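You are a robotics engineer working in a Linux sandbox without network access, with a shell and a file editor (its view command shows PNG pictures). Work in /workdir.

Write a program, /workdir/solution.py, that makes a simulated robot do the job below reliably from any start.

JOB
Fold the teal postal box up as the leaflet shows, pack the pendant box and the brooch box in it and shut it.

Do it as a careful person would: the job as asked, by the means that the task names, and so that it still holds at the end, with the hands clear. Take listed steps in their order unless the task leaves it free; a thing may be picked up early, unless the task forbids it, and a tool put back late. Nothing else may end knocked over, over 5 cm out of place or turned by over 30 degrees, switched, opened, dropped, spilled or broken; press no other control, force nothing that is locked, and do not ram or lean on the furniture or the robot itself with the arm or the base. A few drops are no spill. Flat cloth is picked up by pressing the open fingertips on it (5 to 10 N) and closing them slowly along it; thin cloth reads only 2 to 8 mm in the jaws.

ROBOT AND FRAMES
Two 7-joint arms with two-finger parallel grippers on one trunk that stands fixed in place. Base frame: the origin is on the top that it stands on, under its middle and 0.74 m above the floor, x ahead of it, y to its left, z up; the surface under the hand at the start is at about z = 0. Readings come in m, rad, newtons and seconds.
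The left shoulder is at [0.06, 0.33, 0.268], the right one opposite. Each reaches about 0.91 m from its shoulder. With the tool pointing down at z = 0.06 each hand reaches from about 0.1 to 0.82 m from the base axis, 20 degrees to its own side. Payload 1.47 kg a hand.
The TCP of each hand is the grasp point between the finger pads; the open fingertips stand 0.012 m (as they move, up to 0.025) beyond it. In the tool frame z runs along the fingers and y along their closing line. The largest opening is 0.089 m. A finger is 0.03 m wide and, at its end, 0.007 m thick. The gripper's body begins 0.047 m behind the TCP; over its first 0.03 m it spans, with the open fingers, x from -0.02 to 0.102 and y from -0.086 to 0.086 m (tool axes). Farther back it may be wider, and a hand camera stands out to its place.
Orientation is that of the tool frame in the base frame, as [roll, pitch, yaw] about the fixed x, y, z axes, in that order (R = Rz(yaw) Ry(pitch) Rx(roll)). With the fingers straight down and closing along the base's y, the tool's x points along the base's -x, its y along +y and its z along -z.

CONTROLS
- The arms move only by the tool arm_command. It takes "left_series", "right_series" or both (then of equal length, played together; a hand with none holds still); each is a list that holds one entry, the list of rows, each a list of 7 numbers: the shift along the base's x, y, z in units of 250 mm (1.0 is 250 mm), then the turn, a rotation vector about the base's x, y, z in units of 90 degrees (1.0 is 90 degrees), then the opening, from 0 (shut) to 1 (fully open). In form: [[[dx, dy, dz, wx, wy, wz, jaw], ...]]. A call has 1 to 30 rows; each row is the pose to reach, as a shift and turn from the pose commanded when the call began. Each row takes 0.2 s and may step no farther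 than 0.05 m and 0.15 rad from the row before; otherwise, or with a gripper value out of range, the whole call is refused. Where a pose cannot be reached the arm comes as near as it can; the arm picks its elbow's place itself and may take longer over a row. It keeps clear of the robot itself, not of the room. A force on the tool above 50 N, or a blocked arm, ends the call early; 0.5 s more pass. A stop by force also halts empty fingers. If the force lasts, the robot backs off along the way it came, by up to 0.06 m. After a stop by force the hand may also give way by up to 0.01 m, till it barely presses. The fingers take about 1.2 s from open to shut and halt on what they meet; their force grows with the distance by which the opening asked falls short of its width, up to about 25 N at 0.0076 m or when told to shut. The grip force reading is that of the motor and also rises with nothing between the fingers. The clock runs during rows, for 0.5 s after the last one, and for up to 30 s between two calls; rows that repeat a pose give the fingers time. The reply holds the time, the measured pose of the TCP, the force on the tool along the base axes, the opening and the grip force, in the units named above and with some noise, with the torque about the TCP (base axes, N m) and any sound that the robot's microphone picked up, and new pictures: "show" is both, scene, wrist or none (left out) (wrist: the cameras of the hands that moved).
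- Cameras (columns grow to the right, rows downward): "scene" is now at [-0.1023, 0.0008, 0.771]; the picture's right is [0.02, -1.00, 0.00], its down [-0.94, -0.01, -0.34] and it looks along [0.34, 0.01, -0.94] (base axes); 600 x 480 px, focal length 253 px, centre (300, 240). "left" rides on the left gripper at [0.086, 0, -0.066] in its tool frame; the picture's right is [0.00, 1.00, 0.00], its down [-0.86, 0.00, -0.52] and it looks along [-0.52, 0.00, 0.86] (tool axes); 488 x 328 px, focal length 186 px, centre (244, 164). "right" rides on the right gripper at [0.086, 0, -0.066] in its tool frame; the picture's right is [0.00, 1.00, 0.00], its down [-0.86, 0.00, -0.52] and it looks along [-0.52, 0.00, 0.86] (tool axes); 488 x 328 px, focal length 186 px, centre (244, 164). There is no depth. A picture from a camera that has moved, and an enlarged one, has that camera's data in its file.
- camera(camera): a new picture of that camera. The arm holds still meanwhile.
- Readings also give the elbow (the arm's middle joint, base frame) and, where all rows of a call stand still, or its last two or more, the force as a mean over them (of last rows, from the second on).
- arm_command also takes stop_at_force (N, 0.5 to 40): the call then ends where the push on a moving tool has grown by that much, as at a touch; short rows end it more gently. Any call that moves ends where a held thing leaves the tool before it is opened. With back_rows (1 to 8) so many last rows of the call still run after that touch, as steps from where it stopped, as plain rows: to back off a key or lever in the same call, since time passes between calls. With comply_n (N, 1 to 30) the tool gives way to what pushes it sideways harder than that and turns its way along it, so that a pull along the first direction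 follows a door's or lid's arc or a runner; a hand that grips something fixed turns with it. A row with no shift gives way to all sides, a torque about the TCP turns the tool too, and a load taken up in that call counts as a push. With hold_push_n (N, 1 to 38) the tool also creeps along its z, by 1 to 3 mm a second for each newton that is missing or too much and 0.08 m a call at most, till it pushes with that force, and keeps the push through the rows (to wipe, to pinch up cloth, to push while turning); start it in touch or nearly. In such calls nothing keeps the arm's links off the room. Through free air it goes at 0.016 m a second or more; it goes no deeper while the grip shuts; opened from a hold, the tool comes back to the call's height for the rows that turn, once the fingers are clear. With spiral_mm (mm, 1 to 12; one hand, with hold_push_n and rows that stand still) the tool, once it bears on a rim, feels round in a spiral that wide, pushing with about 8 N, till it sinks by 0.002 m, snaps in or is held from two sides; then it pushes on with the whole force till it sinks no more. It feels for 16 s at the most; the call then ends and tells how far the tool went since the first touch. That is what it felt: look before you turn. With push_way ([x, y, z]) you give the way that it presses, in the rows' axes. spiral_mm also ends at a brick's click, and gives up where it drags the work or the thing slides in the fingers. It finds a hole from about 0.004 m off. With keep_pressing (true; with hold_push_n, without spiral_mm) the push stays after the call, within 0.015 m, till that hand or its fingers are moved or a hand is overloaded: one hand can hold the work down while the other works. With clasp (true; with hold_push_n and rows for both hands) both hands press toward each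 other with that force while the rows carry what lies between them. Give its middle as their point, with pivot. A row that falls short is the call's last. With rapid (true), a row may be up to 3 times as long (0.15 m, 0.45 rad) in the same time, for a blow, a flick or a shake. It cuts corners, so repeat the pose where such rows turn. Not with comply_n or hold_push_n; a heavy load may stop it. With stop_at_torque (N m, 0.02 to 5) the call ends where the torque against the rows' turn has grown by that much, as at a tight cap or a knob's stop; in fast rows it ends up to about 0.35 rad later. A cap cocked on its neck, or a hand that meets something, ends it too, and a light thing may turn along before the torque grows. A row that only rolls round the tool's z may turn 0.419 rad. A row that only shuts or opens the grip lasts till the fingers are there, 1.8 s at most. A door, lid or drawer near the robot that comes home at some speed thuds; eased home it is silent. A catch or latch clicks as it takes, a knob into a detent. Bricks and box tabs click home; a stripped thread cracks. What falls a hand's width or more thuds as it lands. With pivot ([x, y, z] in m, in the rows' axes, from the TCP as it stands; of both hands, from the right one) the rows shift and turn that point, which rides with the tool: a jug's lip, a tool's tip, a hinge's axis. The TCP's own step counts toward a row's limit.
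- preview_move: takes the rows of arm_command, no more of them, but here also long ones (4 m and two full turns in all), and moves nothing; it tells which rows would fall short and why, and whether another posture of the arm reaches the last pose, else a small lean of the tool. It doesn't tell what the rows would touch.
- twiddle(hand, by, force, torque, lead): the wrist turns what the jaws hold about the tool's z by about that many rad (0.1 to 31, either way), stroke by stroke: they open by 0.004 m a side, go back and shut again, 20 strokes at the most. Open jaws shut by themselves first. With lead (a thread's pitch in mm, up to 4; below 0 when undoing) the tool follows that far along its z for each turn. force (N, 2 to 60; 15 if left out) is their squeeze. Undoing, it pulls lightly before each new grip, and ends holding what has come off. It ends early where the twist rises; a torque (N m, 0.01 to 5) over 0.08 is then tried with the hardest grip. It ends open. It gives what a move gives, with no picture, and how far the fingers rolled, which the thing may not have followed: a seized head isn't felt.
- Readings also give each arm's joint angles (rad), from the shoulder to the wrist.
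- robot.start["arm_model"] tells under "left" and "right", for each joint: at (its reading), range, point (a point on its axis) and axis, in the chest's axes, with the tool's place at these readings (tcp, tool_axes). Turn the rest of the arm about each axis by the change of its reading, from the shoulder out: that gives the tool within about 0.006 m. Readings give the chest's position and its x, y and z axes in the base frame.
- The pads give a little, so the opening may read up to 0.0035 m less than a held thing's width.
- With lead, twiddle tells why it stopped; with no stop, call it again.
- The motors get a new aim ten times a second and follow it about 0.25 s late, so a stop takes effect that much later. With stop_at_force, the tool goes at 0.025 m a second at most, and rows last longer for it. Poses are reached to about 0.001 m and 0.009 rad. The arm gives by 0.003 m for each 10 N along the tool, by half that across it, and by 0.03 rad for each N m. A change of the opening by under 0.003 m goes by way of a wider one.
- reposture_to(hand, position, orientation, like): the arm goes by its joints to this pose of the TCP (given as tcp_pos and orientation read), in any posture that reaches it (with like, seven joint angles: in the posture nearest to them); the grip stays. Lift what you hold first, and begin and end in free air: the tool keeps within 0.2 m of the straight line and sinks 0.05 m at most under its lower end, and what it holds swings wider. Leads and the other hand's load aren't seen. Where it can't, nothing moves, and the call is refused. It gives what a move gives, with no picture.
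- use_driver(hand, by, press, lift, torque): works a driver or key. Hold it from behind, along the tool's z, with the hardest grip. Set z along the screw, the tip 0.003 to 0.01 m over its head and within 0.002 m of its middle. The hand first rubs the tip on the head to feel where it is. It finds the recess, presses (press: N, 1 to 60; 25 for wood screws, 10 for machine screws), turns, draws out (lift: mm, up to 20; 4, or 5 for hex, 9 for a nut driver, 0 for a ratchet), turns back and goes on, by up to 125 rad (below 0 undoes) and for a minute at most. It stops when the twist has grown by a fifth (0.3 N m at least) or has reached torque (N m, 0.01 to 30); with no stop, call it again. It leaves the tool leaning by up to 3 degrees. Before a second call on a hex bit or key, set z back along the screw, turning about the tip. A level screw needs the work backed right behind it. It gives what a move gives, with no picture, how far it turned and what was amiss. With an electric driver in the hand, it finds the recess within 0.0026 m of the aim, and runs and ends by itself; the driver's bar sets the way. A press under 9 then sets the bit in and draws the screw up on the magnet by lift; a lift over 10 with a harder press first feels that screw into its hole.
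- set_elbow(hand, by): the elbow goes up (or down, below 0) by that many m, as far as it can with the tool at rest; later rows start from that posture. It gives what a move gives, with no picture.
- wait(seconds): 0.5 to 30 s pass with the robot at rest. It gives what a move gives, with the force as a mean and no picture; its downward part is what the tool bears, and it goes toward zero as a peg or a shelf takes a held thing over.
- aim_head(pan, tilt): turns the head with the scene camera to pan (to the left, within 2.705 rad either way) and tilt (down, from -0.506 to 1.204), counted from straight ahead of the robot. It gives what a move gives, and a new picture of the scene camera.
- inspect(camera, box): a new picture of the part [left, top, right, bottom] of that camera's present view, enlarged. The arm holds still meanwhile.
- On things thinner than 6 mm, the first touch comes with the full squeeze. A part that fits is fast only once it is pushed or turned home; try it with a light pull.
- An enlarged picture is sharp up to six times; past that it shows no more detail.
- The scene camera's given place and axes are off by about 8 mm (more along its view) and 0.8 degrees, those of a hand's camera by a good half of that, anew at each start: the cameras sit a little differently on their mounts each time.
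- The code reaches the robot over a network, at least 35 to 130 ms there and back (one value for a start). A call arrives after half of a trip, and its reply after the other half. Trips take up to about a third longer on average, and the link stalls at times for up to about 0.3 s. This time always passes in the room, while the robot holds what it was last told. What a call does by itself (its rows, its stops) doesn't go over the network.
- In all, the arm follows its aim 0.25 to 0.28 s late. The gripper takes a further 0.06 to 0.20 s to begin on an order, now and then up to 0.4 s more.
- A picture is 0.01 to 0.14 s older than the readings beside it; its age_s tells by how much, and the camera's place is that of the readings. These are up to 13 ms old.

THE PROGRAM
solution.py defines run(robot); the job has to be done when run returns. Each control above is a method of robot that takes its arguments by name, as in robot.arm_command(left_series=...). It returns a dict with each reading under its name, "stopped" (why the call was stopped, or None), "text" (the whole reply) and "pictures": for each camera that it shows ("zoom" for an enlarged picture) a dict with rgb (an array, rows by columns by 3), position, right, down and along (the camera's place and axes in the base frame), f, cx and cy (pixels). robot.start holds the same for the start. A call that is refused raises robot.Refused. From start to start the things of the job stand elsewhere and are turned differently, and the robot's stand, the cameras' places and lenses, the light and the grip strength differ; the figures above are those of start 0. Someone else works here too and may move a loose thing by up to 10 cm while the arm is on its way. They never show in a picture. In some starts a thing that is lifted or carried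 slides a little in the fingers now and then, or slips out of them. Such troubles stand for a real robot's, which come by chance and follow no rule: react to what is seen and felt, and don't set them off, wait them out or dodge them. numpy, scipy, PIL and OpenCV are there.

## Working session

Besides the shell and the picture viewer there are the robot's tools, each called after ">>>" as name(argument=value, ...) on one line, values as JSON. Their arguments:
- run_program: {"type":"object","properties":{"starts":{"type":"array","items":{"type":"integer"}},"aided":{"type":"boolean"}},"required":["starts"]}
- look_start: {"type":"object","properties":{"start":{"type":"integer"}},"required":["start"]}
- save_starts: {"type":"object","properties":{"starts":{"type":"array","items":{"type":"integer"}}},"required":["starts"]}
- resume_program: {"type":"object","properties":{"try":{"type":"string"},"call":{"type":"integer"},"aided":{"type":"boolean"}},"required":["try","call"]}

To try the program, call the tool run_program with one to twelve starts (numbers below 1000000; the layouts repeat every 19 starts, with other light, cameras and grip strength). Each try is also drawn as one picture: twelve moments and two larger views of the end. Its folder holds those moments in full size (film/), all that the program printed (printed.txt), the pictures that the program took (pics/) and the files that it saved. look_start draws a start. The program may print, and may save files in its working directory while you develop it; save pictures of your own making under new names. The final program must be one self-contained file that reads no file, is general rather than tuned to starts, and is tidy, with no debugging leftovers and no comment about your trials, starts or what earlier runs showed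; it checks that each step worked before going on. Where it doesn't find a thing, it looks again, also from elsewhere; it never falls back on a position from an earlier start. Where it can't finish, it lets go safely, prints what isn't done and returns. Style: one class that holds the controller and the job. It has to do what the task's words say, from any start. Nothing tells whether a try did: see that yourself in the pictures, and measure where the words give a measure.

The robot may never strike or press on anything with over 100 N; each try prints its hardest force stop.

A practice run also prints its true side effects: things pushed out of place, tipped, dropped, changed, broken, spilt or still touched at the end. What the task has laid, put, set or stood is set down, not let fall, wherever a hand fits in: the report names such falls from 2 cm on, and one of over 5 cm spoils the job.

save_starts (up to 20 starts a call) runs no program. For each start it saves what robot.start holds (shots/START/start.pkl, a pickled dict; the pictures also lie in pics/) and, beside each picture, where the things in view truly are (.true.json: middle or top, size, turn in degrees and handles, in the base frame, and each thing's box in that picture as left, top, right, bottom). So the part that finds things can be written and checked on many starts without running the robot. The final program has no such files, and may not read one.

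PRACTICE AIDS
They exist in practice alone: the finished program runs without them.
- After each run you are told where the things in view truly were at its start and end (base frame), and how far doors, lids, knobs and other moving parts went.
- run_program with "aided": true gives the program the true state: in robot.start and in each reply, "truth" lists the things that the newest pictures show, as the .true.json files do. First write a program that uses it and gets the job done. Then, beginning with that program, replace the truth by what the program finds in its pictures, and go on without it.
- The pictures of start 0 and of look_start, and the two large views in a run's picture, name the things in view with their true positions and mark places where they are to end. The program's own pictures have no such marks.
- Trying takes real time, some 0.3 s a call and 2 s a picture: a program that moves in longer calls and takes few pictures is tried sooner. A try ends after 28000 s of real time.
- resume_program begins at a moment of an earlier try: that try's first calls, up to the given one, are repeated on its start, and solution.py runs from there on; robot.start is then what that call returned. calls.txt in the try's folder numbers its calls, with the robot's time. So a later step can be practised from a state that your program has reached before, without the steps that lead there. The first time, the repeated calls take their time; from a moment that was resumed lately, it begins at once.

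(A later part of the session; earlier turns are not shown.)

>>> run_program(starts=[660,666,667,668,669,670,671,672,675,677,679,681])

```text
start 660: the program ran to its end; ended at 1308 s after 702 calls; force stops 0; side effects: none; picture: runs/106_start660/film.png
truly, at the start (base frame, m): teal postal box middle [0.236, 0.261, 0.002], turned -154.0 degrees; pendant box middle [0.492, 0.265, 0.009], turned 66.0 degrees; teal postal box inside top [0.237, 0.259, 0.003], turned -154.0 degrees; brooch box middle [0.118, -0.009, 0.009], turned -78.0 degrees; postal box leaflet middle [0.516, -0.048, 0.133], turned -140.0 degrees; teal postal box left front ear middle [0.294, 0.389, 0.002], turned to -0.0 degrees (shut 90.0, open 0.0); teal postal box left side middle [0.334, 0.309, 0.002], turned to 0.0 degrees (shut 90.0, open 0.0); teal postal box inner wall middle [0.175, 0.384, 0.002], turned to -0.0 degrees (shut 90.0, open 0.0); teal postal box wall top middle [0.186, 0.361, 0.002], turned to -0.0 degrees (shut 90.0, open 0.0); teal postal box front wall middle [0.197, 0.338, 0.002], turned to -0.0 degrees (shut 90.0, open 0.0); teal postal box lid flap middle [0.345, 0.041, 0.002], turned to 0.0 degrees (shut 90.0, open 0.0); teal postal box left lid wing middle [0.401, 0.151, 0.002], turned to 0.0 degrees (shut 90.0, open 0.0); teal postal box lid middle [0.311, 0.11, 0.002], turned to -0.0 degrees (shut 90.0, open 0.0); teal postal box left back ear middle [0.372, 0.232, 0.002], turned to 0.0 degrees (shut 90.0, open 0.0); teal postal box right front ear middle [0.099, 0.292, 0.002], turned to -0.0 degrees (shut 90.0, open 0.0); teal postal box back wall middle [0.275, 0.183, 0.002], turned to -0.0 degrees (shut 90.0, open 0.0)
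truly, at the end (base frame, m): teal postal box middle [0.358, 0.21, 0.002], turned 129.0 degrees; teal postal box wall top middle [0.406, 0.248, 0.047], turned to 81.6 degrees (shut 90.0, open 0.0); teal postal box lid middle [0.353, 0.205, 0.045], turned to 93.9 degrees (shut 90.0, open 0.0); teal postal box right side middle [0.304, 0.277, 0.024], turned to 89.7 degrees (shut 90.0, open 0.0); teal postal box lid flap middle [0.399, 0.243, 0.026], turned to 85.6 degrees (shut 90.0, open 0.0); teal postal box inner wall middle [0.403, 0.246, 0.025], turned to 97.4 degrees (shut 90.0, open 0.0); teal postal box front wall middle [0.408, 0.25, 0.024], turned to 89.4 degrees (shut 90.0, open 0.0); teal postal box back wall middle [0.308, 0.169, 0.024], turned to 87.3 degrees (shut 90.0, open 0.0); teal postal box left lid wing middle [0.405, 0.144, 0.029], turned to 94.3 degrees (shut 90.0, open 0.0); teal postal box left back ear middle [0.349, 0.124, 0.024], turned to 89.4 degrees (shut 90.0, open 0.0); teal postal box left side middle [0.413, 0.142, 0.024], turned to 89.4 degrees (shut 90.0, open 0.0); postal box leaflet middle [0.516, -0.048, 0.133], turned -140.0 degrees
truly, parts that move: teal postal box left front ear turns from 90 (shut) to 0 (open) degrees: -0 at the start, -5.4 to 163.8 on the way, 89.6 at the end; teal postal box left side turns from 90 (shut) to 0 (open) degrees: 0 at the start, 0 to 137 on the way, 89.4 at the end; teal postal box inner wall turns from 90 (shut) to 0 (open) degrees: -0 at the start, -0 to 108.3 on the way, 97.4 at the end; teal postal box wall top turns from 90 (shut) to 0 (open) degrees: -0 at the start, -0 to 98.5 on the way, 81.6 at the end; teal postal box front wall turns from 90 (shut) to 0 (open) degrees: -0 at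 the start, -0 to 90.6 on the way, 89.4 at the end; teal postal box lid flap turns from 90 (shut) to 0 (open) degrees: 0 at the start, 0 to 96.1 on the way, 85.6 at the end; teal postal box left lid wing turns from 90 (shut) to 0 (open) degrees: 0 at the start, 0 to 171.5 on the way, 94.3 at the end; teal postal box lid turns from 90 (shut) to 0 (open) degrees: -0 at the start, -0.2 to 94 on the way, 93.9 at the end
fold the left side with the left hand
fold the left side with the left hand
fold the right side with the left hand
fold the left front ear with the left hand
fold the left back ear with the right hand
fold the right front ear with the left hand
fold the right back ear with the right hand
fold the left side with the left hand
curl the front wall with the left hand
lock the front wall with the left hand
fold the back wall with the left hand
fold the flap with the right hand
fold the left wing with the right hand
fold the right wing with the left hand
set the body down with the left hand
pack the pendant box with the left hand
  setback: the fingers closed to 0 mm, not to 52 mm
pack the pendant box with the left hand
pack the brooch box with the left hand
shut the lid with the right hand
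The postal box is folded, packed and shut.

start 666: the program ran to its end; ended at 1237 s after 641 calls; force stops 0; side effects: none; picture: runs/106_start666/film.png
truly, at the start (base frame, m): teal postal box middle [0.222, 0.034, 0.002], turned 86.0 degrees; pendant box middle [0.046, -0.183, 0.009], turned -55.0 degrees; teal postal box inside top [0.22, 0.034, 0.003], turned 86.0 degrees; brooch box middle [0.26, 0.249, 0.009], turned 34.0 degrees; teal postal box inner wall middle [0.36, 0.024, 0.002], turned to -0.0 degrees (shut 90.0, open 0.0); teal postal box left front ear middle [0.304, -0.081, 0.002], turned to -0.0 degrees (shut 90.0, open 0.0); teal postal box wall top middle [0.334, 0.026, 0.002], turned to -0.0 degrees (shut 90.0, open 0.0); teal postal box front wall middle [0.308, 0.028, 0.002], turned to -0.0 degrees (shut 90.0, open 0.0); teal postal box right front ear middle [0.318, 0.137, 0.002], turned to -0.0 degrees (shut 90.0, open 0.0); teal postal box left side middle [0.214, -0.075, 0.002], turned to 0.0 degrees (shut 90.0, open 0.0); teal postal box right side middle [0.229, 0.143, 0.002], turned to 0.0 degrees (shut 90.0, open 0.0)
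truly, at the end (base frame, m): teal postal box middle [0.306, 0.207, 0.002], turned 167.0 degrees; teal postal box inside top [0.305, 0.206, 0.003], turned 167.0 degrees; teal postal box wall top middle [0.32, 0.267, 0.047], turned to 82.1 degrees (shut 90.0, open 0.0); teal postal box lid middle [0.304, 0.2, 0.045], turned to 94.6 degrees (shut 90.0, open 0.0); teal postal box inner wall middle [0.319, 0.263, 0.025], turned to 97.0 degrees (shut 90.0, open 0.0); teal postal box front wall middle [0.32, 0.27, 0.024], turned to 89.4 degrees (shut 90.0, open 0.0); teal postal box left lid wing middle [0.383, 0.184, 0.028], turned to 93.6 degrees (shut 90.0, open 0.0); teal postal box left side middle [0.39, 0.187, 0.024], turned to 89.6 degrees (shut 90.0, open 0.0); teal postal box right side middle [0.221, 0.227, 0.024], turned to 89.5 degrees (shut 90.0, open 0.0); teal postal box back wall middle [0.291, 0.144, 0.024], turned to 87.3 degrees (shut 90.0, open 0.0)
truly, parts that move: teal postal box inner wall turns from 90 (shut) to 0 (open) degrees: -0 at the start, -0 to 108 on the way, 97 at the end; teal postal box left front ear turns from 90 (shut) to 0 (open) degrees: -0 at the start, -10.2 to 161.8 on the way, 89.6 at the end; teal postal box wall top turns from 90 (shut) to 0 (open) degrees: -0 at the start, -0 to 97.9 on the way, 82.1 at the end; teal postal box front wall turns from 90 (shut) to 0 (open) degrees: -0 at the start, -0 to 90.6 on the way, 89.4 at the end; teal postal box right front ear turns from 90 (shut) to 0 (open) degrees: -0 at the start, -9.6 to 157 on the way, 89.6 at the end; teal postal box left side turns from 90 (shut) to 0 (open) degrees: 0 at the start, 0 to 139.3 on the way, 89.6 at the end; teal postal box right side turns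 from 90 (shut) to 0 (open) degrees: 0 at the start, 0 to 139 on the way, 89.5 at the end; teal postal box right back ear turns from 90 (shut) to 0 (open) degrees: 0 at the start, -9.6 to 164.5 on the way, 89.4 at the end
fold the left side with the right hand
fold the right side with the left hand
fold the left front ear with the right hand
fold the right front ear with the left hand
fold the left back ear with the left hand
fold the right back ear with the left hand
fold the left side with the left hand
fold the right side with the right hand
curl the front wall with the left hand
lock the front wall with the left hand
fold the back wall with the left hand
fold the left wing with the left hand
fold the flap with the right hand
fold the right wing with the left hand
set the body down with the left hand
pack the pendant box with the right hand
pack the brooch box with the left hand
shut the lid with the right hand
The postal box is folded, packed and shut.

start 667: the program ran to its end; ended at 1268 s after 673 calls; force stops 1, the hardest at 50 N; side effects: none; picture: runs/106_start667/film.png
truly, at the start (base frame, m): teal postal box middle [0.146, 0.003, 0.002], turned -87.0 degrees; pendant box middle [0.139, 0.24, 0.009], turned -75.0 degrees; teal postal box inside top [0.147, 0.003, 0.003], turned -87.0 degrees; brooch box middle [0.175, -0.277, 0.009], turned 39.0 degrees; postal box leaflet middle [0.547, -0.033, 0.133], turned -76.0 degrees; teal postal box lid flap middle [0.391, 0.016, 0.002], turned to 0.0 degrees (shut 90.0, open 0.0); teal postal box left lid wing middle [0.311, 0.11, 0.002], turned to 0.0 degrees (shut 90.0, open 0.0); teal postal box right lid wing middle [0.321, -0.087, 0.002], turned to 0.0 degrees (shut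 90.0, open 0.0); teal postal box lid middle [0.314, 0.012, 0.002], turned to -0.0 degrees (shut 90.0, open 0.0); teal postal box right back ear middle [0.237, -0.101, 0.002], turned to 0.0 degrees (shut 90.0, open 0.0); teal postal box left back ear middle [0.226, 0.116, 0.002], turned to 0.0 degrees (shut 90.0, open 0.0); teal postal box back wall middle [0.232, 0.008, 0.002], turned to -0.0 degrees (shut 90.0, open 0.0); teal postal box right side middle [0.151, -0.106, 0.002], turned to 0.0 degrees (shut 90.0, open 0.0); teal postal box left side middle [0.14, 0.112, 0.002], turned to 0.0 degrees (shut 90.0, open 0.0); teal postal box right front ear middle [0.062, -0.11, 0.002], turned to -0.0 degrees (shut 90.0, open 0.0)
truly, at the end (base frame, m): teal postal box middle [0.274, -0.202, 0.002], turned 15.0 degrees; teal postal box inside top [0.273, -0.2, 0.003], turned 15.0 degrees; teal postal box wall top middle [0.29, -0.26, 0.047], turned to 81.9 degrees (shut 90.0, open 0.0); teal postal box lid middle [0.272, -0.195, 0.045], turned to 94.5 degrees (shut 90.0, open 0.0); teal postal box inner wall middle [0.289, -0.257, 0.025], turned to 97.1 degrees (shut 90.0, open 0.0); teal postal box front wall middle [0.291, -0.264, 0.024], turned to 89.4 degrees (shut 90.0, open 0.0); teal postal box lid flap middle [0.288, -0.252, 0.025], turned to 85.1 degrees (shut 90.0, open 0.0); teal postal box right lid wing middle [0.351, -0.176, 0.028], turned to 93.7 degrees (shut 90.0, open 0.0); teal postal box right side middle [0.357, -0.179, 0.024], turned to 89.7 degrees (shut 90.0, open 0.0); teal postal box left lid wing middle [0.195, -0.218, 0.028], turned to 94.1 degrees (shut 90.0, open 0.0); teal postal box left side middle [0.19, -0.224, 0.024], turned to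 89.5 degrees (shut 90.0, open 0.0); teal postal box back wall middle [0.257, -0.139, 0.024], turned to 87.3 degrees (shut 90.0, open 0.0); postal box leaflet middle [0.547, -0.033, 0.133], turned -76.0 degrees
truly, parts that move: teal postal box lid flap turns from 90 (shut) to 0 (open) degrees: 0 at the start, 0 to 105.7 on the way, 85.1 at the end; teal postal box left lid wing turns from 90 (shut) to 0 (open) degrees: 0 at the start, 0 to 171.2 on the way, 94.1 at the end; teal postal box right lid wing turns from 90 (shut) to 0 (open) degrees: 0 at the start, 0 to 170.3 on the way, 93.7 at the end; teal postal box lid turns from 90 (shut) to 0 (open) degrees: -0 at the start, -0.1 to 94.5 on the way, 94.5 at the end; teal postal box right back ear turns from 90 (shut) to 0 (open) degrees: 0 at the start, -8.5 to 167 on the way, 89.4 at the end; teal postal box left back ear turns from 90 (shut) to 0 (open) degrees: 0 at the start, -4.2 to 166.9 on the way, 89.4 at the end; teal postal box back wall turns from 90 (shut) to 0 (open) degrees: -0 at the start, -0.2 to 90.6 on the way, 87.3 at the end; teal postal box right side turns from 90 (shut) to 0 (open) degrees: 0 at the start, 0 to 138.6 on the way, 89.7 at the end
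  setback: the right hand was stopped: stopped in row 6 (right hand): the force on the tool passed its limit at 50 N (the readings are from after the stop); the commanded pose is now the measured one
fold the right side with the right hand
fold the left side with the left hand
fold the left front ear with the left hand
fold the left back ear with the left hand
fold the right front ear with the left hand
fold the right back ear with the left hand
fold the right side with the right hand
curl the front wall with the right hand
lock the front wall with the right hand
fold the back wall with the right hand
fold the left wing with the right hand
fold the right wing with the left hand
fold the flap with the left hand
set the body down with the right hand
pack the pendant box with the left hand
pack the brooch box with the left hand
shut the lid with the left hand
The postal box is folded, packed and shut.

start 668: the simulator could not run this start; take another

start 669: the program ran to its end; ended at 1483 s after 807 calls; force stops 0; side effects: none; picture: runs/106_start669/film.png
truly, at the start (base frame, m): teal postal box middle [0.184, -0.001, 0.002], turned 81.0 degrees; pendant box middle [0.2, -0.292, 0.009], turned 168.0 degrees; teal postal box inside top [0.182, -0.001, 0.003], turned 81.0 degrees; brooch box middle [0.102, 0.219, 0.009], turned 59.0 degrees; teal postal box left front ear middle [0.254, -0.123, 0.002], turned to -0.0 degrees (shut 90.0, open 0.0); teal postal box right front ear middle [0.29, 0.092, 0.002], turned to -0.0 degrees (shut 90.0, open 0.0); teal postal box inner wall middle [0.32, -0.023, 0.002], turned to -0.0 degrees (shut 90.0, open 0.0); teal postal box wall top middle [0.295, -0.019, 0.002], turned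 to -0.0 degrees (shut 90.0, open 0.0); teal postal box front wall middle [0.27, -0.015, 0.002], turned to -0.0 degrees (shut 90.0, open 0.0); teal postal box left side middle [0.166, -0.109, 0.002], turned to 0.0 degrees (shut 90.0, open 0.0); teal postal box right side middle [0.202, 0.107, 0.002], turned to 0.0 degrees (shut 90.0, open 0.0); teal postal box right back ear middle [0.117, 0.121, 0.002], turned to 0.0 degrees (shut 90.0, open 0.0); teal postal box left back ear middle [0.081, -0.094, 0.002], turned to 0.0 degrees (shut 90.0, open 0.0)
truly, at the end (base frame, m): teal postal box inside top [0.255, 0.232, 0.003], turned 169.0 degrees; teal postal box wall top middle [0.267, 0.293, 0.047], turned to 81.7 degrees (shut 90.0, open 0.0); teal postal box lid middle [0.254, 0.227, 0.045], turned to 94.2 degrees (shut 90.0, open 0.0); teal postal box inner wall middle [0.266, 0.29, 0.025], turned to 97.3 degrees (shut 90.0, open 0.0); teal postal box front wall middle [0.267, 0.297, 0.024], turned to 89.4 degrees (shut 90.0, open 0.0); teal postal box left side middle [0.34, 0.217, 0.024], turned to 89.8 degrees (shut 90.0, open 0.0); teal postal box back wall middle [0.243, 0.17, 0.024], turned to 87.3 degrees (shut 90.0, open 0.0); teal postal box right side middle [0.17, 0.25, 0.024], turned to 89.5 degrees (shut 90.0, open 0.0)
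truly, parts that move: teal postal box left front ear turns from 90 (shut) to 0 (open) degrees: -0 at the start, -2.8 to 163.4 on the way, 89.6 at the end; teal postal box right front ear turns from 90 (shut) to 0 (open) degrees: -0 at the start, -7.2 to 159.8 on the way, 89.6 at the end; teal postal box inner wall turns from 90 (shut) to 0 (open) degrees: -0 at the start, -1.6 to 108.6 on the way, 97.3 at the end; teal postal box wall top turns from 90 (shut) to 0 (open) degrees: -0 at the start, -0 to 98 on the way, 81.7 at the end; teal postal box front wall turns from 90 (shut) to 0 (open) degrees: -0 at the start, -0.1 to 90.6 on the way, 89.4 at the end; teal postal box left side turns from 90 (shut) to 0 (open) degrees: 0 at the start, 0 to 135.8 on the way, 89.8 at the end; teal postal box right side turns from 90 (shut) to 0 (open) degrees: 0 at the start, 0 to 137.9 on the way, 89.5 at the end; teal postal box right back ear turns from 90 (shut) to 0 (open) degrees: 0 at the start, -7.2 to 167.9 on the way, 89.4 at the end
fold the right side with the left hand
fold the left side with the left hand
fold the right side with the left hand
fold the left front ear with the left hand
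fold the right front ear with the right hand
fold the right back ear with the right hand
fold the left back ear with the right hand
fold the left side with the left hand
curl the front wall with the left hand
  setback: the left hand was stopped: stopped in row 4 (left hand): the force on the tool changed by as much as was asked; the commanded pose now lies on the row's line, as far along as the tool got
curl the front wall with the left hand
lock the front wall with the left hand
fold the back wall with the left hand
fold the left wing with the right hand
fold the right wing with the right hand
fold the flap with the right hand
set the body down with the left hand
pack the pendant box with the right hand
pack the brooch box with the right hand
  setback: the fingers closed to 0 mm, not to 50 mm
pack the brooch box with the right hand
shut the lid with the right hand
The postal box is folded, packed and shut.

start 670: the program ran to its end; ended at 1317 s after 683 calls; force stops 0; side effects: none; picture: runs/106_start670/film.png
truly, at the start (base frame, m): teal postal box middle [0.14, 0.089, 0.002], turned -80.0 degrees; pendant box middle [0.26, 0.307, 0.009], turned -58.0 degrees; teal postal box inside top [0.142, 0.089, 0.003], turned -80.0 degrees; brooch box middle [0.054, -0.207, 0.009], turned 90.0 degrees; postal box leaflet middle [0.537, 0.116, 0.133], turned -83.0 degrees; teal postal box right lid wing middle [0.326, 0.021, 0.002], turned to 0.0 degrees (shut 90.0, open 0.0); teal postal box lid flap middle [0.382, 0.131, 0.002], turned to 0.0 degrees (shut 90.0, open 0.0); teal postal box lid middle [0.306, 0.118, 0.002], turned to -0.0 degrees (shut 90.0, open 0.0); teal postal box right back ear middle [0.244, -0.003, 0.002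], turned to 0.0 degrees (shut 90.0, open 0.0); teal postal box back wall middle [0.226, 0.104, 0.002], turned to -0.0 degrees (shut 90.0, open 0.0); teal postal box left lid wing middle [0.292, 0.216, 0.002], turned to 0.0 degrees (shut 90.0, open 0.0); teal postal box left back ear middle [0.207, 0.211, 0.002], turned to 0.0 degrees (shut 90.0, open 0.0); teal postal box right side middle [0.159, -0.018, 0.002], turned to 0.0 degrees (shut 90.0, open 0.0); teal postal box left side middle [0.122, 0.197, 0.002], turned to 0.0 degrees (shut 90.0, open 0.0); teal postal box right front ear middle [0.071, -0.034, 0.002], turned to -0.0 degrees (shut 90.0, open 0.0); teal postal box front wall middle [0.055, 0.074, 0.002], turned to -0.0 degrees (shut 90.0, open 0.0)
truly, at the end (base frame, m): teal postal box inside top [0.308, -0.13, 0.003], turned 28.0 degrees; teal postal box wall top middle [0.338, -0.185, 0.047], turned to 83.7 degrees (shut 90.0, open 0.0); teal postal box front wall middle [0.339, -0.188, 0.024], turned to 89.4 degrees (shut 90.0, open 0.0); teal postal box inner wall middle [0.336, -0.182, 0.025], turned to 95.3 degrees (shut 90.0, open 0.0); teal postal box lid flap middle [0.334, -0.178, 0.025], turned to 85.5 degrees (shut 90.0, open 0.0); teal postal box lid middle [0.305, -0.125, 0.045], turned to 94.1 degrees (shut 90.0, open 0.0); teal postal box left lid wing middle [0.235, -0.166, 0.028], turned to 93.7 degrees (shut 90.0, open 0.0); teal postal box left side middle [0.232, -0.173, 0.024], turned to 89.7 degrees (shut 90.0, open 0.0); postal box leaflet middle [0.537, 0.116, 0.133], turned -83.0 degrees; teal postal box right lid wing middle [0.378, -0.089, 0.028], turned to 93.5 degrees (shut 90.0, open 0.0); teal postal box right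 side middle [0.385, -0.09, 0.024], turned to 89.4 degrees (shut 90.0, open 0.0); teal postal box back wall middle [0.278, -0.074, 0.024], turned to 87.3 degrees (shut 90.0, open 0.0)
truly, parts that move: teal postal box right lid wing turns from 90 (shut) to 0 (open) degrees: 0 at the start, 0 to 170.6 on the way, 93.5 at the end; teal postal box lid flap turns from 90 (shut) to 0 (open) degrees: 0 at the start, 0 to 96.8 on the way, 85.5 at the end; teal postal box lid turns from 90 (shut) to 0 (open) degrees: -0 at the start, -0.2 to 94.1 on the way, 94.1 at the end; teal postal box right back ear turns from 90 (shut) to 0 (open) degrees: 0 at the start, -7.6 to 164.6 on the way, 89.4 at the end; teal postal box back wall turns from 90 (shut) to 0 (open) degrees: -0 at the start, -0.3 to 90.6 on the way, 87.3 at the end; teal postal box left lid wing turns from 90 (shut) to 0 (open) degrees: 0 at the start, 0 to 170.6 on the way, 93.7 at the end; teal postal box left back ear turns from 90 (shut) to 0 (open) degrees: 0 at the start, -4.4 to 167.6 on the way, 89.4 at the end; teal postal box right side turns from 90 (shut) to 0 (open) degrees: 0 at the start, 0 to 138.1 on the way, 89.4 at the end
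fold the right side with the right hand
fold the left side with the left hand
fold the left front ear with the right hand
fold the left back ear with the right hand
fold the right front ear with the right hand
fold the right back ear with the left hand
fold the left side with the left hand
fold the right side with the left hand
curl the front wall with the right hand
lock the front wall with the left hand
fold the back wall with the right hand
fold the left wing with the right hand
fold the right wing with the left hand
fold the flap with the left hand
set the body down with the right hand
pack the pendant box with the right hand
pack the brooch box with the left hand
shut the lid with the left hand
The postal box is folded, packed and shut.

start 671: the program ran to its end; ended at 1204 s after 656 calls; force stops 0; side effects: none; picture: runs/106_start671/film.png
truly, at the start (base frame, m): teal postal box middle [0.257, 0.312, 0.002], turned -145.0 degrees; pendant box middle [0.481, 0.516, 0.009], turned 93.0 degrees; teal postal box inside top [0.258, 0.311, 0.003], turned -145.0 degrees; brooch box middle [0.203, 0.004, 0.009], turned 125.0 degrees; postal box leaflet middle [0.499, 0.026, 0.133], turned -144.0 degrees; teal postal box lid flap middle [0.398, 0.112, 0.002], turned to 0.0 degrees (shut 90.0, open 0.0); teal postal box lid middle [0.354, 0.175, 0.002], turned to -0.0 degrees (shut 90.0, open 0.0); teal postal box left front ear middle [0.295, 0.448, 0.002], turned to -0.0 degrees (shut 90.0, open 0.0); teal postal box left side middle [0.347, 0.375, 0.002], turned to 0.0 degrees (shut 90.0, open 0.0); teal postal box left lid wing middle [0.436, 0.229, 0.002], turned to 0.0 degrees (shut 90.0, open 0.0); teal postal box right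 lid wing middle [0.275, 0.116, 0.002], turned to 0.0 degrees (shut 90.0, open 0.0); teal postal box left back ear middle [0.396, 0.304, 0.002], turned to 0.0 degrees (shut 90.0, open 0.0); teal postal box front wall middle [0.207, 0.383, 0.002], turned to -0.0 degrees (shut 90.0, open 0.0); teal postal box back wall middle [0.307, 0.241, 0.002], turned to -0.0 degrees (shut 90.0, open 0.0); teal postal box wall top middle [0.192, 0.404, 0.002], turned to -0.0 degrees (shut 90.0, open 0.0); teal postal box inner wall middle [0.178, 0.425, 0.002], turned to -0.0 degrees (shut 90.0, open 0.0)
truly, at the end (base frame, m): teal postal box lid middle [0.385, 0.342, 0.045], turned to 93.9 degrees (shut 90.0, open 0.0); teal postal box wall top middle [0.433, 0.294, 0.047], turned to 82.8 degrees (shut 90.0, open 0.0); teal postal box left side middle [0.328, 0.277, 0.024], turned to 89.4 degrees (shut 90.0, open 0.0); teal postal box inner wall middle [0.43, 0.296, 0.025], turned to 96.6 degrees (shut 90.0, open 0.0); teal postal box back wall middle [0.345, 0.384, 0.024], turned to 87.3 degrees (shut 90.0, open 0.0); teal postal box front wall middle [0.435, 0.291, 0.024], turned to 89.4 degrees (shut 90.0, open 0.0); teal postal box right lid wing middle [0.445, 0.397, 0.029], turned to 93.7 degrees (shut 90.0, open 0.0); teal postal box right side middle [0.452, 0.398, 0.024], turned to 89.6 degrees (shut 90.0, open 0.0); postal box leaflet middle [0.499, 0.026, 0.133], turned -144.0 degrees
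truly, parts that move: teal postal box lid flap turns from 90 (shut) to 0 (open) degrees: 0 at the start, 0 to 93.3 on the way, 85.2 at the end; teal postal box lid turns from 90 (shut) to 0 (open) degrees: -0 at the start, -0.2 to 94 on the way, 93.9 at the end; teal postal box left front ear turns from 90 (shut) to 0 (open) degrees: -0 at the start, -4.5 to 163.2 on the way, 89.6 at the end; teal postal box left side turns from 90 (shut) to 0 (open) degrees: 0 at the start, 0 to 136.6 on the way, 89.4 at the end; teal postal box left lid wing turns from 90 (shut) to 0 (open) degrees: 0 at the start, 0 to 169.6 on the way, 93.2 at the end; teal postal box right lid wing turns from 90 (shut) to 0 (open) degrees: 0 at the start, 0 to 169.7 on the way, 93.7 at the end; teal postal box left back ear turns from 90 (shut) to 0 (open) degrees: 0 at the start, -4.5 to 164.6 on the way, 89.4 at the end; teal postal box front wall turns from 90 (shut) to 0 (open) degrees: -0 at the start, -0 to 90.6 on the way, 89.4 at the end
fold the left side with the left hand
fold the right side with the left hand
fold the left front ear with the left hand
fold the left back ear with the right hand
fold the right front ear with the left hand
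fold the right back ear with the left hand
fold the left side with the left hand
fold the right side with the left hand
curl the front wall with the left hand
lock the front wall with the left hand
fold the back wall with the left hand
fold the flap with the right hand
fold the left wing with the right hand
fold the right wing with the left hand
set the body down with the left hand
pack the pendant box with the left hand
pack the brooch box with the left hand
shut the lid with the left hand
The postal box is folded, packed and shut.

start 672: the program ran to its end; ended at 1398 s after 726 calls; force stops 0; side effects: none; picture: runs/106_start672/film.png
truly, at the start (base frame, m): teal postal box middle [0.168, -0.034, 0.002], turned 109.0 degrees; pendant box middle [0.167, -0.241, 0.009], turned 100.0 degrees; teal postal box inside top [0.167, -0.035, 0.003], turned 109.0 degrees; brooch box middle [0.251, 0.182, 0.009], turned -153.0 degrees; teal postal box left front ear middle [0.288, -0.109, 0.002], turned to -0.0 degrees (shut 90.0, open 0.0); teal postal box inner wall middle [0.299, 0.01, 0.002], turned to -0.0 degrees (shut 90.0, open 0.0); teal postal box left side middle [0.204, -0.138, 0.002], turned to 0.0 degrees (shut 90.0, open 0.0); teal postal box wall top middle [0.275, 0.002, 0.002], turned to -0.0 degrees (shut 90.0, open 0.0); teal postal box right front ear middle [0.218, 0.097, 0.002], turned to -0.0 degrees (shut 90.0, open 0.0); teal postal box front wall middle [0.251, -0.007, 0.002], turned to -0.0 degrees (shut 90.0, open 0.0); teal postal box left back ear middle [0.122, -0.165, 0.002], turned to 0.0 degrees (shut 90.0, open 0.0); teal postal box right side middle [0.133, 0.069, 0.002], turned to 0.0 degrees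 (shut 90.0, open 0.0); teal postal box back wall middle [0.086, -0.062, 0.002], turned to -0.0 degrees (shut 90.0, open 0.0)
truly, at the end (base frame, m): teal postal box inside top [0.249, -0.224, 0.003], turned 20.0 degrees; teal postal box wall top middle [0.271, -0.283, 0.047], turned to 83.8 degrees (shut 90.0, open 0.0); teal postal box lid middle [0.247, -0.219, 0.045], turned to 94.4 degrees (shut 90.0, open 0.0); teal postal box inner wall middle [0.269, -0.28, 0.025], turned to 95.2 degrees (shut 90.0, open 0.0); teal postal box front wall middle [0.272, -0.286, 0.024], turned to 89.4 degrees (shut 90.0, open 0.0); teal postal box lid flap middle [0.268, -0.275, 0.025], turned to 85.2 degrees (shut 90.0, open 0.0); teal postal box right lid wing middle [0.324, -0.193, 0.028], turned to 94.1 degrees (shut 90.0, open 0.0); teal postal box right side middle [0.331, -0.196, 0.024], turned to 89.7 degrees (shut 90.0, open 0.0); teal postal box back wall middle [0.227, -0.165, 0.024], turned to 87.3 degrees (shut 90.0, open 0.0); teal postal box left side middle [0.168, -0.256, 0.024], turned to 89.5 degrees (shut 90.0, open 0.0)
truly, parts that move: teal postal box left front ear turns from 90 (shut) to 0 (open) degrees: -0 at the start, -1 to 160.8 on the way, 89.6 at the end; teal postal box inner wall turns from 90 (shut) to 0 (open) degrees: -0 at the start, -0 to 107.9 on the way, 95.2 at the end; teal postal box left side turns from 90 (shut) to 0 (open) degrees: 0 at the start, 0 to 134.7 on the way, 89.5 at the end; teal postal box wall top turns from 90 (shut) to 0 (open) degrees: -0 at the start, -0 to 98.5 on the way, 83.8 at the end; teal postal box right front ear turns from 90 (shut) to 0 (open) degrees: -0 at the start, -9.4 to 157.8 on the way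, 89.6 at the end; teal postal box front wall turns from 90 (shut) to 0 (open) degrees: -0 at the start, -0 to 90.6 on the way, 89.4 at the end; teal postal box left back ear turns from 90 (shut) to 0 (open) degrees: 0 at the start, -1 to 166.8 on the way, 89.4 at the end; teal postal box right side turns from 90 (shut) to 0 (open) degrees: 0 at the start, 0 to 139 on the way, 89.7 at the end
fold the left side with the right hand
fold the left side with the right hand
fold the right side with the left hand
fold the left front ear with the left hand
fold the left back ear with the right hand
fold the right front ear with the left hand
fold the right back ear with the left hand
fold the left side with the left hand
fold the right side with the right hand
curl the front wall with the right hand
lock the front wall with the right hand
fold the back wall with the right hand
fold the right wing with the left hand
fold the left wing with the left hand
fold the flap with the left hand
set the body down with the right hand
pack the pendant box with the left hand
pack the brooch box with the left hand
shut the lid with the left hand
The postal box is folded, packed and shut.

start 675: the program ran to its end; ended at 1304 s after 712 calls; force stops 0; side effects: none; picture: runs/106_start675/film.png
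truly, at the start (base frame, m): teal postal box middle [0.179, -0.018, 0.002], turned 76.0 degrees; pendant box middle [0.135, -0.214, 0.009], turned -114.0 degrees; teal postal box inside top [0.177, -0.017, 0.003], turned 76.0 degrees; brooch box middle [0.196, 0.263, 0.009], turned 97.0 degrees; teal postal box left front ear middle [0.24, -0.145, 0.002], turned to -0.0 degrees (shut 90.0, open 0.0); teal postal box inner wall middle [0.313, -0.05, 0.002], turned to -0.0 degrees (shut 90.0, open 0.0); teal postal box wall top middle [0.288, -0.044, 0.002], turned to -0.0 degrees (shut 90.0, open 0.0); teal postal box right front ear middle [0.291, 0.067, 0.002], turned to -0.0 degrees (shut 90.0, open 0.0); teal postal box front wall middle [0.263, -0.038, 0.002], turned to -0.0 degrees (shut 90.0, open 0.0); teal postal box right side middle [0.204, 0.088, 0.002], turned to 0.0 degrees (shut 90.0, open 0.0); teal postal box left side middle [0.153, -0.124, 0.002], turned to 0.0 degrees (shut 90.0, open 0.0); teal postal box right back ear middle [0.121, 0.108, 0.002], turned to 0.0 degrees (shut 90.0, open 0.0); teal postal box left back ear middle [0.069, -0.103, 0.002], turned to 0.0 degrees (shut 90.0, open 0.0); teal postal box back wall middle [0.094, 0.003, 0.002], turned to -0.0 degrees (shut 90.0, open 0.0)
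truly, at the end (base frame, m): teal postal box middle [0.241, 0.221, 0.002], turned 168.0 degrees; teal postal box inside top [0.24, 0.219, 0.003], turned 168.0 degrees; teal postal box wall top middle [0.253, 0.28, 0.047], turned to 82.3 degrees (shut 90.0, open 0.0); teal postal box lid middle [0.239, 0.214, 0.045], turned to 94.4 degrees (shut 90.0, open 0.0); teal postal box inner wall middle [0.253, 0.276, 0.025], turned to 96.7 degrees (shut 90.0, open 0.0); teal postal box front wall middle [0.254, 0.283, 0.024], turned to 89.4 degrees (shut 90.0, open 0.0); teal postal box left side middle [0.325, 0.202, 0.024], turned to 89.7 degrees (shut 90.0, open 0.0); teal postal box back wall middle [0.227, 0.157, 0.024], turned to 87.3 degrees (shut 90.0, open 0.0); teal postal box right side middle [0.156, 0.239, 0.024], turned to 89.5 degrees (shut 90.0, open 0.0)
truly, parts that move: teal postal box left front ear turns from 90 (shut) to 0 (open) degrees: -0 at the start, -4.1 to 157.6 on the way, 89.6 at the end; teal postal box inner wall turns from 90 (shut) to 0 (open) degrees: -0 at the start, -0 to 108 on the way, 96.7 at the end; teal postal box wall top turns from 90 (shut) to 0 (open) degrees: -0 at the start, -0 to 98.3 on the way, 82.3 at the end; teal postal box right front ear turns from 90 (shut) to 0 (open) degrees: -0 at the start, -8 to 159.5 on the way, 89.6 at the end; teal postal box front wall turns from 90 (shut) to 0 (open) degrees: -0 at the start, -0 to 90.6 on the way, 89.4 at the end; teal postal box right side turns from 90 (shut) to 0 (open) degrees: 0 at the start, 0 to 138.3 on the way, 89.5 at the end; teal postal box left side turns from 90 (shut) to 0 (open) degrees: 0 at the start, 0 to 136.4 on the way, 89.7 at the end; teal postal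 box right back ear turns from 90 (shut) to 0 (open) degrees: 0 at the start, -8 to 168.1 on the way, 89.4 at the end
fold the right side with the left hand
fold the left side with the left hand
fold the left back ear with the left hand
fold the right front ear with the right hand
fold the right back ear with the left hand
fold the left front ear with the right hand
fold the left side with the left hand
curl the front wall with the right hand
lock the front wall with the right hand
fold the back wall with the left hand
fold the left wing with the left hand
fold the right wing with the right hand
fold the flap with the right hand
set the body down with the left hand
pack the pendant box with the right hand
pack the brooch box with the right hand
  setback: the fingers closed to 0 mm, not to 50 mm
pack the brooch box with the right hand
shut the lid with the right hand
The postal box is folded, packed and shut.

start 677: the program ran to its end; ended at 1300 s after 687 calls; force stops 0; side effects: none; picture: runs/106_start677/film.png
truly, at the start (base frame, m): teal postal box middle [0.191, -0.025, 0.002], turned 78.0 degrees; pendant box middle [0.259, -0.233, 0.009], turned -169.0 degrees; teal postal box inside top [0.19, -0.025, 0.003], turned 78.0 degrees; brooch box middle [0.243, 0.183, 0.009], turned 29.0 degrees; teal postal box left front ear middle [0.257, -0.15, 0.002], turned to -0.0 degrees (shut 90.0, open 0.0); teal postal box inner wall middle [0.327, -0.053, 0.002], turned to -0.0 degrees (shut 90.0, open 0.0); teal postal box right front ear middle [0.301, 0.064, 0.002], turned to -0.0 degrees (shut 90.0, open 0.0); teal postal box wall top middle [0.302, -0.048, 0.002], turned to -0.0 degrees (shut 90.0, open 0.0); teal postal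 box front wall middle [0.276, -0.043, 0.002], turned to -0.0 degrees (shut 90.0, open 0.0); teal postal box right side middle [0.213, 0.082, 0.002], turned to 0.0 degrees (shut 90.0, open 0.0); teal postal box left side middle [0.169, -0.132, 0.002], turned to 0.0 degrees (shut 90.0, open 0.0); teal postal box right back ear middle [0.129, 0.099, 0.002], turned to 0.0 degrees (shut 90.0, open 0.0); teal postal box back wall middle [0.106, -0.008, 0.002], turned to -0.0 degrees (shut 90.0, open 0.0); teal postal box left back ear middle [0.085, -0.115, 0.002], turned to 0.0 degrees (shut 90.0, open 0.0)
truly, at the end (base frame, m): teal postal box middle [0.291, -0.033, 0.002], turned 7.0 degrees; teal postal box inside top [0.291, -0.031, 0.003], turned 7.0 degrees; teal postal box wall top middle [0.298, -0.093, 0.047], turned to 82.6 degrees (shut 90.0, open 0.0); teal postal box front wall middle [0.299, -0.096, 0.024], turned to 89.4 degrees (shut 90.0, open 0.0); teal postal box inner wall middle [0.298, -0.089, 0.025], turned to 96.5 degrees (shut 90.0, open 0.0); teal postal box lid flap middle [0.297, -0.085, 0.025], turned to 85.2 degrees (shut 90.0, open 0.0); teal postal box lid middle [0.29, -0.026, 0.045], turned to 94.4 degrees (shut 90.0, open 0.0); teal postal box right back ear middle [0.345, 0.035, 0.024], turned to 89.4 degrees (shut 90.0, open 0.0); teal postal box back wall middle [0.284, 0.032, 0.024], turned to 87.3 degrees (shut 90.0, open 0.0); teal postal box right lid wing middle [0.371, -0.018, 0.028], turned to 94.2 degrees (shut 90.0, open 0.0); teal postal box right side middle [0.377, -0.022, 0.024], turned to 89.6 degrees (shut 90.0, open 0.0); teal postal box left lid wing middle [0.21, -0.037, 0.028], turned to 93.4 degrees (shut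 90.0, open 0.0); teal postal box left side middle [0.205, -0.043, 0.024], turned to 89.5 degrees (shut 90.0, open 0.0)
truly, parts that move: teal postal box left front ear turns from 90 (shut) to 0 (open) degrees: -0 at the start, -5.9 to 161.6 on the way, 89.6 at the end; teal postal box inner wall turns from 90 (shut) to 0 (open) degrees: -0 at the start, -0 to 108.5 on the way, 96.5 at the end; teal postal box right front ear turns from 90 (shut) to 0 (open) degrees: -0 at the start, -12.5 to 158.8 on the way, 89.6 at the end; teal postal box wall top turns from 90 (shut) to 0 (open) degrees: -0 at the start, -0 to 103 on the way, 82.6 at the end; teal postal box front wall turns from 90 (shut) to 0 (open) degrees: -0 at the start, -0 to 90.6 on the way, 89.4 at the end; teal postal box right side turns from 90 (shut) to 0 (open) degrees: 0 at the start, 0 to 140.4 on the way, 89.6 at the end; teal postal box left side turns from 90 (shut) to 0 (open) degrees: 0 at the start, 0 to 137.3 on the way, 89.5 at the end; teal postal box right back ear turns from 90 (shut) to 0 (open) degrees: 0 at the start, -12.5 to 170.5 on the way, 89.4 at the end
fold the right side with the left hand
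fold the right side with the left hand
fold the left side with the left hand
fold the left front ear with the right hand
fold the left back ear with the left hand
fold the right front ear with the right hand
fold the right back ear with the left hand
fold the left side with the right hand
fold the right side with the left hand
curl the front wall with the right hand
lock the front wall with the right hand
fold the back wall with the right hand
fold the left wing with the right hand
fold the flap with the left hand
fold the right wing with the right hand
set the body down with the left hand
pack the pendant box with the left hand
pack the brooch box with the left hand
shut the lid with the left hand
The postal box is folded, packed and shut.

start 679: the program ran to its end; ended at 1230 s after 667 calls; force stops 0; side effects: none; picture: runs/106_start679/film.png
truly, at the start (base frame, m): teal postal box middle [0.236, 0.261, 0.002], turned -154.0 degrees; pendant box middle [0.492, 0.265, 0.009], turned 66.0 degrees; teal postal box inside top [0.237, 0.259, 0.003], turned -154.0 degrees; brooch box middle [0.118, -0.009, 0.009], turned -78.0 degrees; postal box leaflet middle [0.516, -0.048, 0.133], turned -140.0 degrees; teal postal box left front ear middle [0.294, 0.389, 0.002], turned to -0.0 degrees (shut 90.0, open 0.0); teal postal box lid flap middle [0.345, 0.041, 0.002], turned to 0.0 degrees (shut 90.0, open 0.0); teal postal box left side middle [0.334, 0.309, 0.002], turned to 0.0 degrees (shut 90.0, open 0.0); teal postal box left lid wing middle [0.401, 0.151, 0.002], turned to 0.0 degrees (shut 90.0, open 0.0); teal postal box lid middle [0.311, 0.11, 0.002], turned to -0.0 degrees (shut 90.0, open 0.0); teal postal box front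 wall middle [0.197, 0.338, 0.002], turned to -0.0 degrees (shut 90.0, open 0.0); teal postal box wall top middle [0.186, 0.361, 0.002], turned to -0.0 degrees (shut 90.0, open 0.0); teal postal box inner wall middle [0.175, 0.384, 0.002], turned to -0.0 degrees (shut 90.0, open 0.0); teal postal box left back ear middle [0.372, 0.232, 0.002], turned to 0.0 degrees (shut 90.0, open 0.0); teal postal box right lid wing middle [0.224, 0.064, 0.002], turned to 0.0 degrees (shut 90.0, open 0.0); teal postal box back wall middle [0.275, 0.183, 0.002], turned to -0.0 degrees (shut 90.0, open 0.0)
truly, at the end (base frame, m): teal postal box middle [0.291, 0.185, 0.002], turned 175.0 degrees; teal postal box inside top [0.29, 0.183, 0.003], turned 175.0 degrees; teal postal box wall top middle [0.296, 0.246, 0.047], turned to 82.2 degrees (shut 90.0, open 0.0); teal postal box lid middle [0.29, 0.178, 0.045], turned to 94.3 degrees (shut 90.0, open 0.0); teal postal box inner wall middle [0.296, 0.242, 0.025], turned to 96.9 degrees (shut 90.0, open 0.0); teal postal box front wall middle [0.296, 0.249, 0.024], turned to 89.4 degrees (shut 90.0, open 0.0); teal postal box left side middle [0.377, 0.178, 0.024], turned to 89.7 degrees (shut 90.0, open 0.0); teal postal box right side middle [0.204, 0.193, 0.024], turned to 89.7 degrees (shut 90.0, open 0.0); teal postal box back wall middle [0.285, 0.12, 0.024], turned to 87.3 degrees (shut 90.0, open 0.0); postal box leaflet middle [0.516, -0.048, 0.133], turned -140.0 degrees
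truly, parts that move: teal postal box left front ear turns from 90 (shut) to 0 (open) degrees: -0 at the start, -7.8 to 161.1 on the way, 89.6 at the end; teal postal box lid flap turns from 90 (shut) to 0 (open) degrees: 0 at the start, 0 to 97.1 on the way, 85.3 at the end; teal postal box left side turns from 90 (shut) to 0 (open) degrees: 0 at the start, 0 to 138.2 on the way, 89.7 at the end; teal postal box left lid wing turns from 90 (shut) to 0 (open) degrees: 0 at the start, 0 to 170.2 on the way, 93.6 at the end; teal postal box lid turns from 90 (shut) to 0 (open) degrees: -0 at the start, -0.5 to 94.3 on the way, 94.3 at the end; teal postal box front wall turns from 90 (shut) to 0 (open) degrees: -0 at the start, -0 to 90.6 on the way, 89.4 at the end; teal postal box wall top turns from 90 (shut) to 0 (open) degrees: -0 at the start, -0 to 98.1 on the way, 82.2 at the end; teal postal box inner wall turns from 90 (shut) to 0 (open) degrees: -0 at the start, -0 to 108.9 on the way, 96.9 at the end
fold the left side with the left hand
fold the right side with the right hand
fold the left front ear with the left hand
fold the left back ear with the right hand
fold the right front ear with the left hand
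fold the right back ear with the right hand
fold the left side with the left hand
fold the right side with the left hand
curl the front wall with the left hand
lock the front wall with the left hand
fold the back wall with the left hand
fold the right wing with the left hand
fold the left wing with the right hand
fold the flap with the right hand
set the body down with the left hand
pack the pendant box with the left hand
pack the brooch box with the left hand
shut the lid with the right hand
The postal box is folded, packed and shut.

start 681: the program ran to its end; ended at 1229 s after 652 calls; force stops 0; side effects: none; picture: runs/106_start681/film.png
truly, at the start (base frame, m): teal postal box middle [0.16, 0.007, 0.002], turned -86.0 degrees; pendant box middle [0.159, 0.235, 0.009], turned 171.0 degrees; teal postal box inside top [0.161, 0.008, 0.003], turned -86.0 degrees; brooch box middle [0.346, -0.213, 0.009], turned 143.0 degrees; postal box leaflet middle [0.549, 0.012, 0.133], turned -100.0 degrees; teal postal box right lid wing middle [0.337, -0.079, 0.002], turned to 0.0 degrees (shut 90.0, open 0.0); teal postal box left lid wing middle [0.323, 0.118, 0.002], turned to 0.0 degrees (shut 90.0, open 0.0); teal postal box lid flap middle [0.404, 0.025, 0.002], turned to 0.0 degrees (shut 90.0, open 0.0); teal postal box right back ear middle [0.253, -0.095, 0.002], turned to 0.0 degrees (shut 90.0, open 0.0); teal postal box lid middle [0.327, 0.02, 0.002], turned to -0.0 degrees (shut 90.0, open 0.0); teal postal box left back ear middle [0.238, 0.122, 0.002], turned to 0.0 degrees (shut 90.0, open 0.0); teal postal box back wall middle [0.246, 0.014, 0.002], turned to -0.0 degrees (shut 90.0, open 0.0); teal postal box right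 side middle [0.167, -0.101, 0.002], turned to 0.0 degrees (shut 90.0, open 0.0); teal postal box left side middle [0.152, 0.116, 0.002], turned to 0.0 degrees (shut 90.0, open 0.0); teal postal box right front ear middle [0.078, -0.108, 0.002], turned to -0.0 degrees (shut 90.0, open 0.0)
truly, at the end (base frame, m): teal postal box middle [0.262, 0.207, 0.002], turned 165.0 degrees; teal postal box inside top [0.262, 0.205, 0.003], turned 165.0 degrees; teal postal box wall top middle [0.278, 0.266, 0.047], turned to 83.0 degrees (shut 90.0, open 0.0); teal postal box lid middle [0.26, 0.2, 0.045], turned to 94.1 degrees (shut 90.0, open 0.0); teal postal box inner wall middle [0.277, 0.262, 0.025], turned to 96.0 degrees (shut 90.0, open 0.0); teal postal box lid flap middle [0.276, 0.258, 0.025], turned to 85.5 degrees (shut 90.0, open 0.0); teal postal box front wall middle [0.279, 0.269, 0.024], turned to 89.4 degrees (shut 90.0, open 0.0); teal postal box left side middle [0.346, 0.184, 0.024], turned to 89.6 degrees (shut 90.0, open 0.0); teal postal box right side middle [0.179, 0.23, 0.024], turned to 89.4 degrees (shut 90.0, open 0.0); teal postal box back wall middle [0.245, 0.144, 0.024], turned to 87.3 degrees (shut 90.0, open 0.0); postal box leaflet middle [0.549, 0.012, 0.133], turned -100.0 degrees
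truly, parts that move: teal postal box right lid wing turns from 90 (shut) to 0 (open) degrees: 0 at the start, 0 to 170.2 on the way, 93.6 at the end; teal postal box left lid wing turns from 90 (shut) to 0 (open) degrees: 0 at the start, 0 to 169.7 on the way, 93.4 at the end; teal postal box lid flap turns from 90 (shut) to 0 (open) degrees: 0 at the start, 0 to 97.5 on the way, 85.5 at the end; teal postal box right back ear turns from 90 (shut) to 0 (open) degrees: 0 at the start, -6.6 to 165.2 on the way, 89.4 at the end; teal postal box lid turns from 90 (shut) to 0 (open) degrees: -0 at the start, -0.2 to 94.2 on the way, 94.1 at the end; teal postal box left back ear turns from 90 (shut) to 0 (open) degrees: 0 at the start, -4.3 to 165.3 on the way, 89.4 at the end; teal postal box back wall turns from 90 (shut) to 0 (open) degrees: -0 at the start, -0.3 to 90.6 on the way, 87.3 at the end; teal postal box right side turns from 90 (shut) to 0 (open) degrees: 0 at the start, 0 to 137.6 on the way, 89.4 at the end
fold the right side with the right hand
fold the left side with the left hand
fold the left front ear with the left hand
fold the left back ear with the left hand
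fold the right front ear with the right hand
fold the right back ear with the right hand
fold the left side with the left hand
fold the right side with the left hand
curl the front wall with the left hand
lock the front wall with the left hand
fold the back wall with the left hand
fold the right wing with the left hand
fold the flap with the right hand
fold the left wing with the left hand
set the body down with the right hand
pack the pendant box with the right hand
pack the brooch box with the right hand
shut the lid with the right hand
The postal box is folded, packed and shut.
```

```bash
cd /workdir; export OMP_NUM_THREADS=1; python chk_end.py 106 660=0.358,0.21 666=0.306,0.207 667=0.274,-0.202 669=0.255,0.232 670=0.308,-0.13 671=0.390,0.338 672=0.249,-0.224 675=0.241,0.221 677=0.291,-0.033 679=0.291,0.185 681=0.262,0.207; md5sum solution.py runs/106_start681/solution.py; grep -n "open(\|truth\|pickle\|imwrite" solution.py; grep -n -i -B6 -A3 "wait" runs/106_start667/calls.txt | head -30
```

```text
b94a7ad0647b96b26efc1870216b998a  solution.py
b94a7ad0647b96b26efc1870216b998a  runs/106_start681/solution.py
77-77 173.1 s camera
78-78 173.3 s camera
79-79 175.5 s arm_command
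80-80 176.5 s arm_command
81-81 178.4 s arm_command
82-82 179.5 s arm_command
83:83 180.7 s wait
84-84 182.3 s arm_command
85:85 183.4 s wait
86-86 186.2 s arm_command
87-87 186.2 s camera
88-88 186.4 s camera
--
94-94 214.4 s camera
95-95 214.5 s camera
96-96 216.5 s arm_command
97-97 217.5 s arm_command
98-98 218.8 s arm_command
99-99 220.8 s arm_command
100:100 221.9 s wait
101-101 223.9 s arm_command
102-102 227.8 s arm_command
103-103 227.9 s camera
--
129-129 263.3 s arm_command
130-130 264.9 s arm_command
131-131 266.4 s arm_command
132-132 267.8 s arm_command
133-133 272.2 s arm_command
134-134 274.2 s arm_command
```

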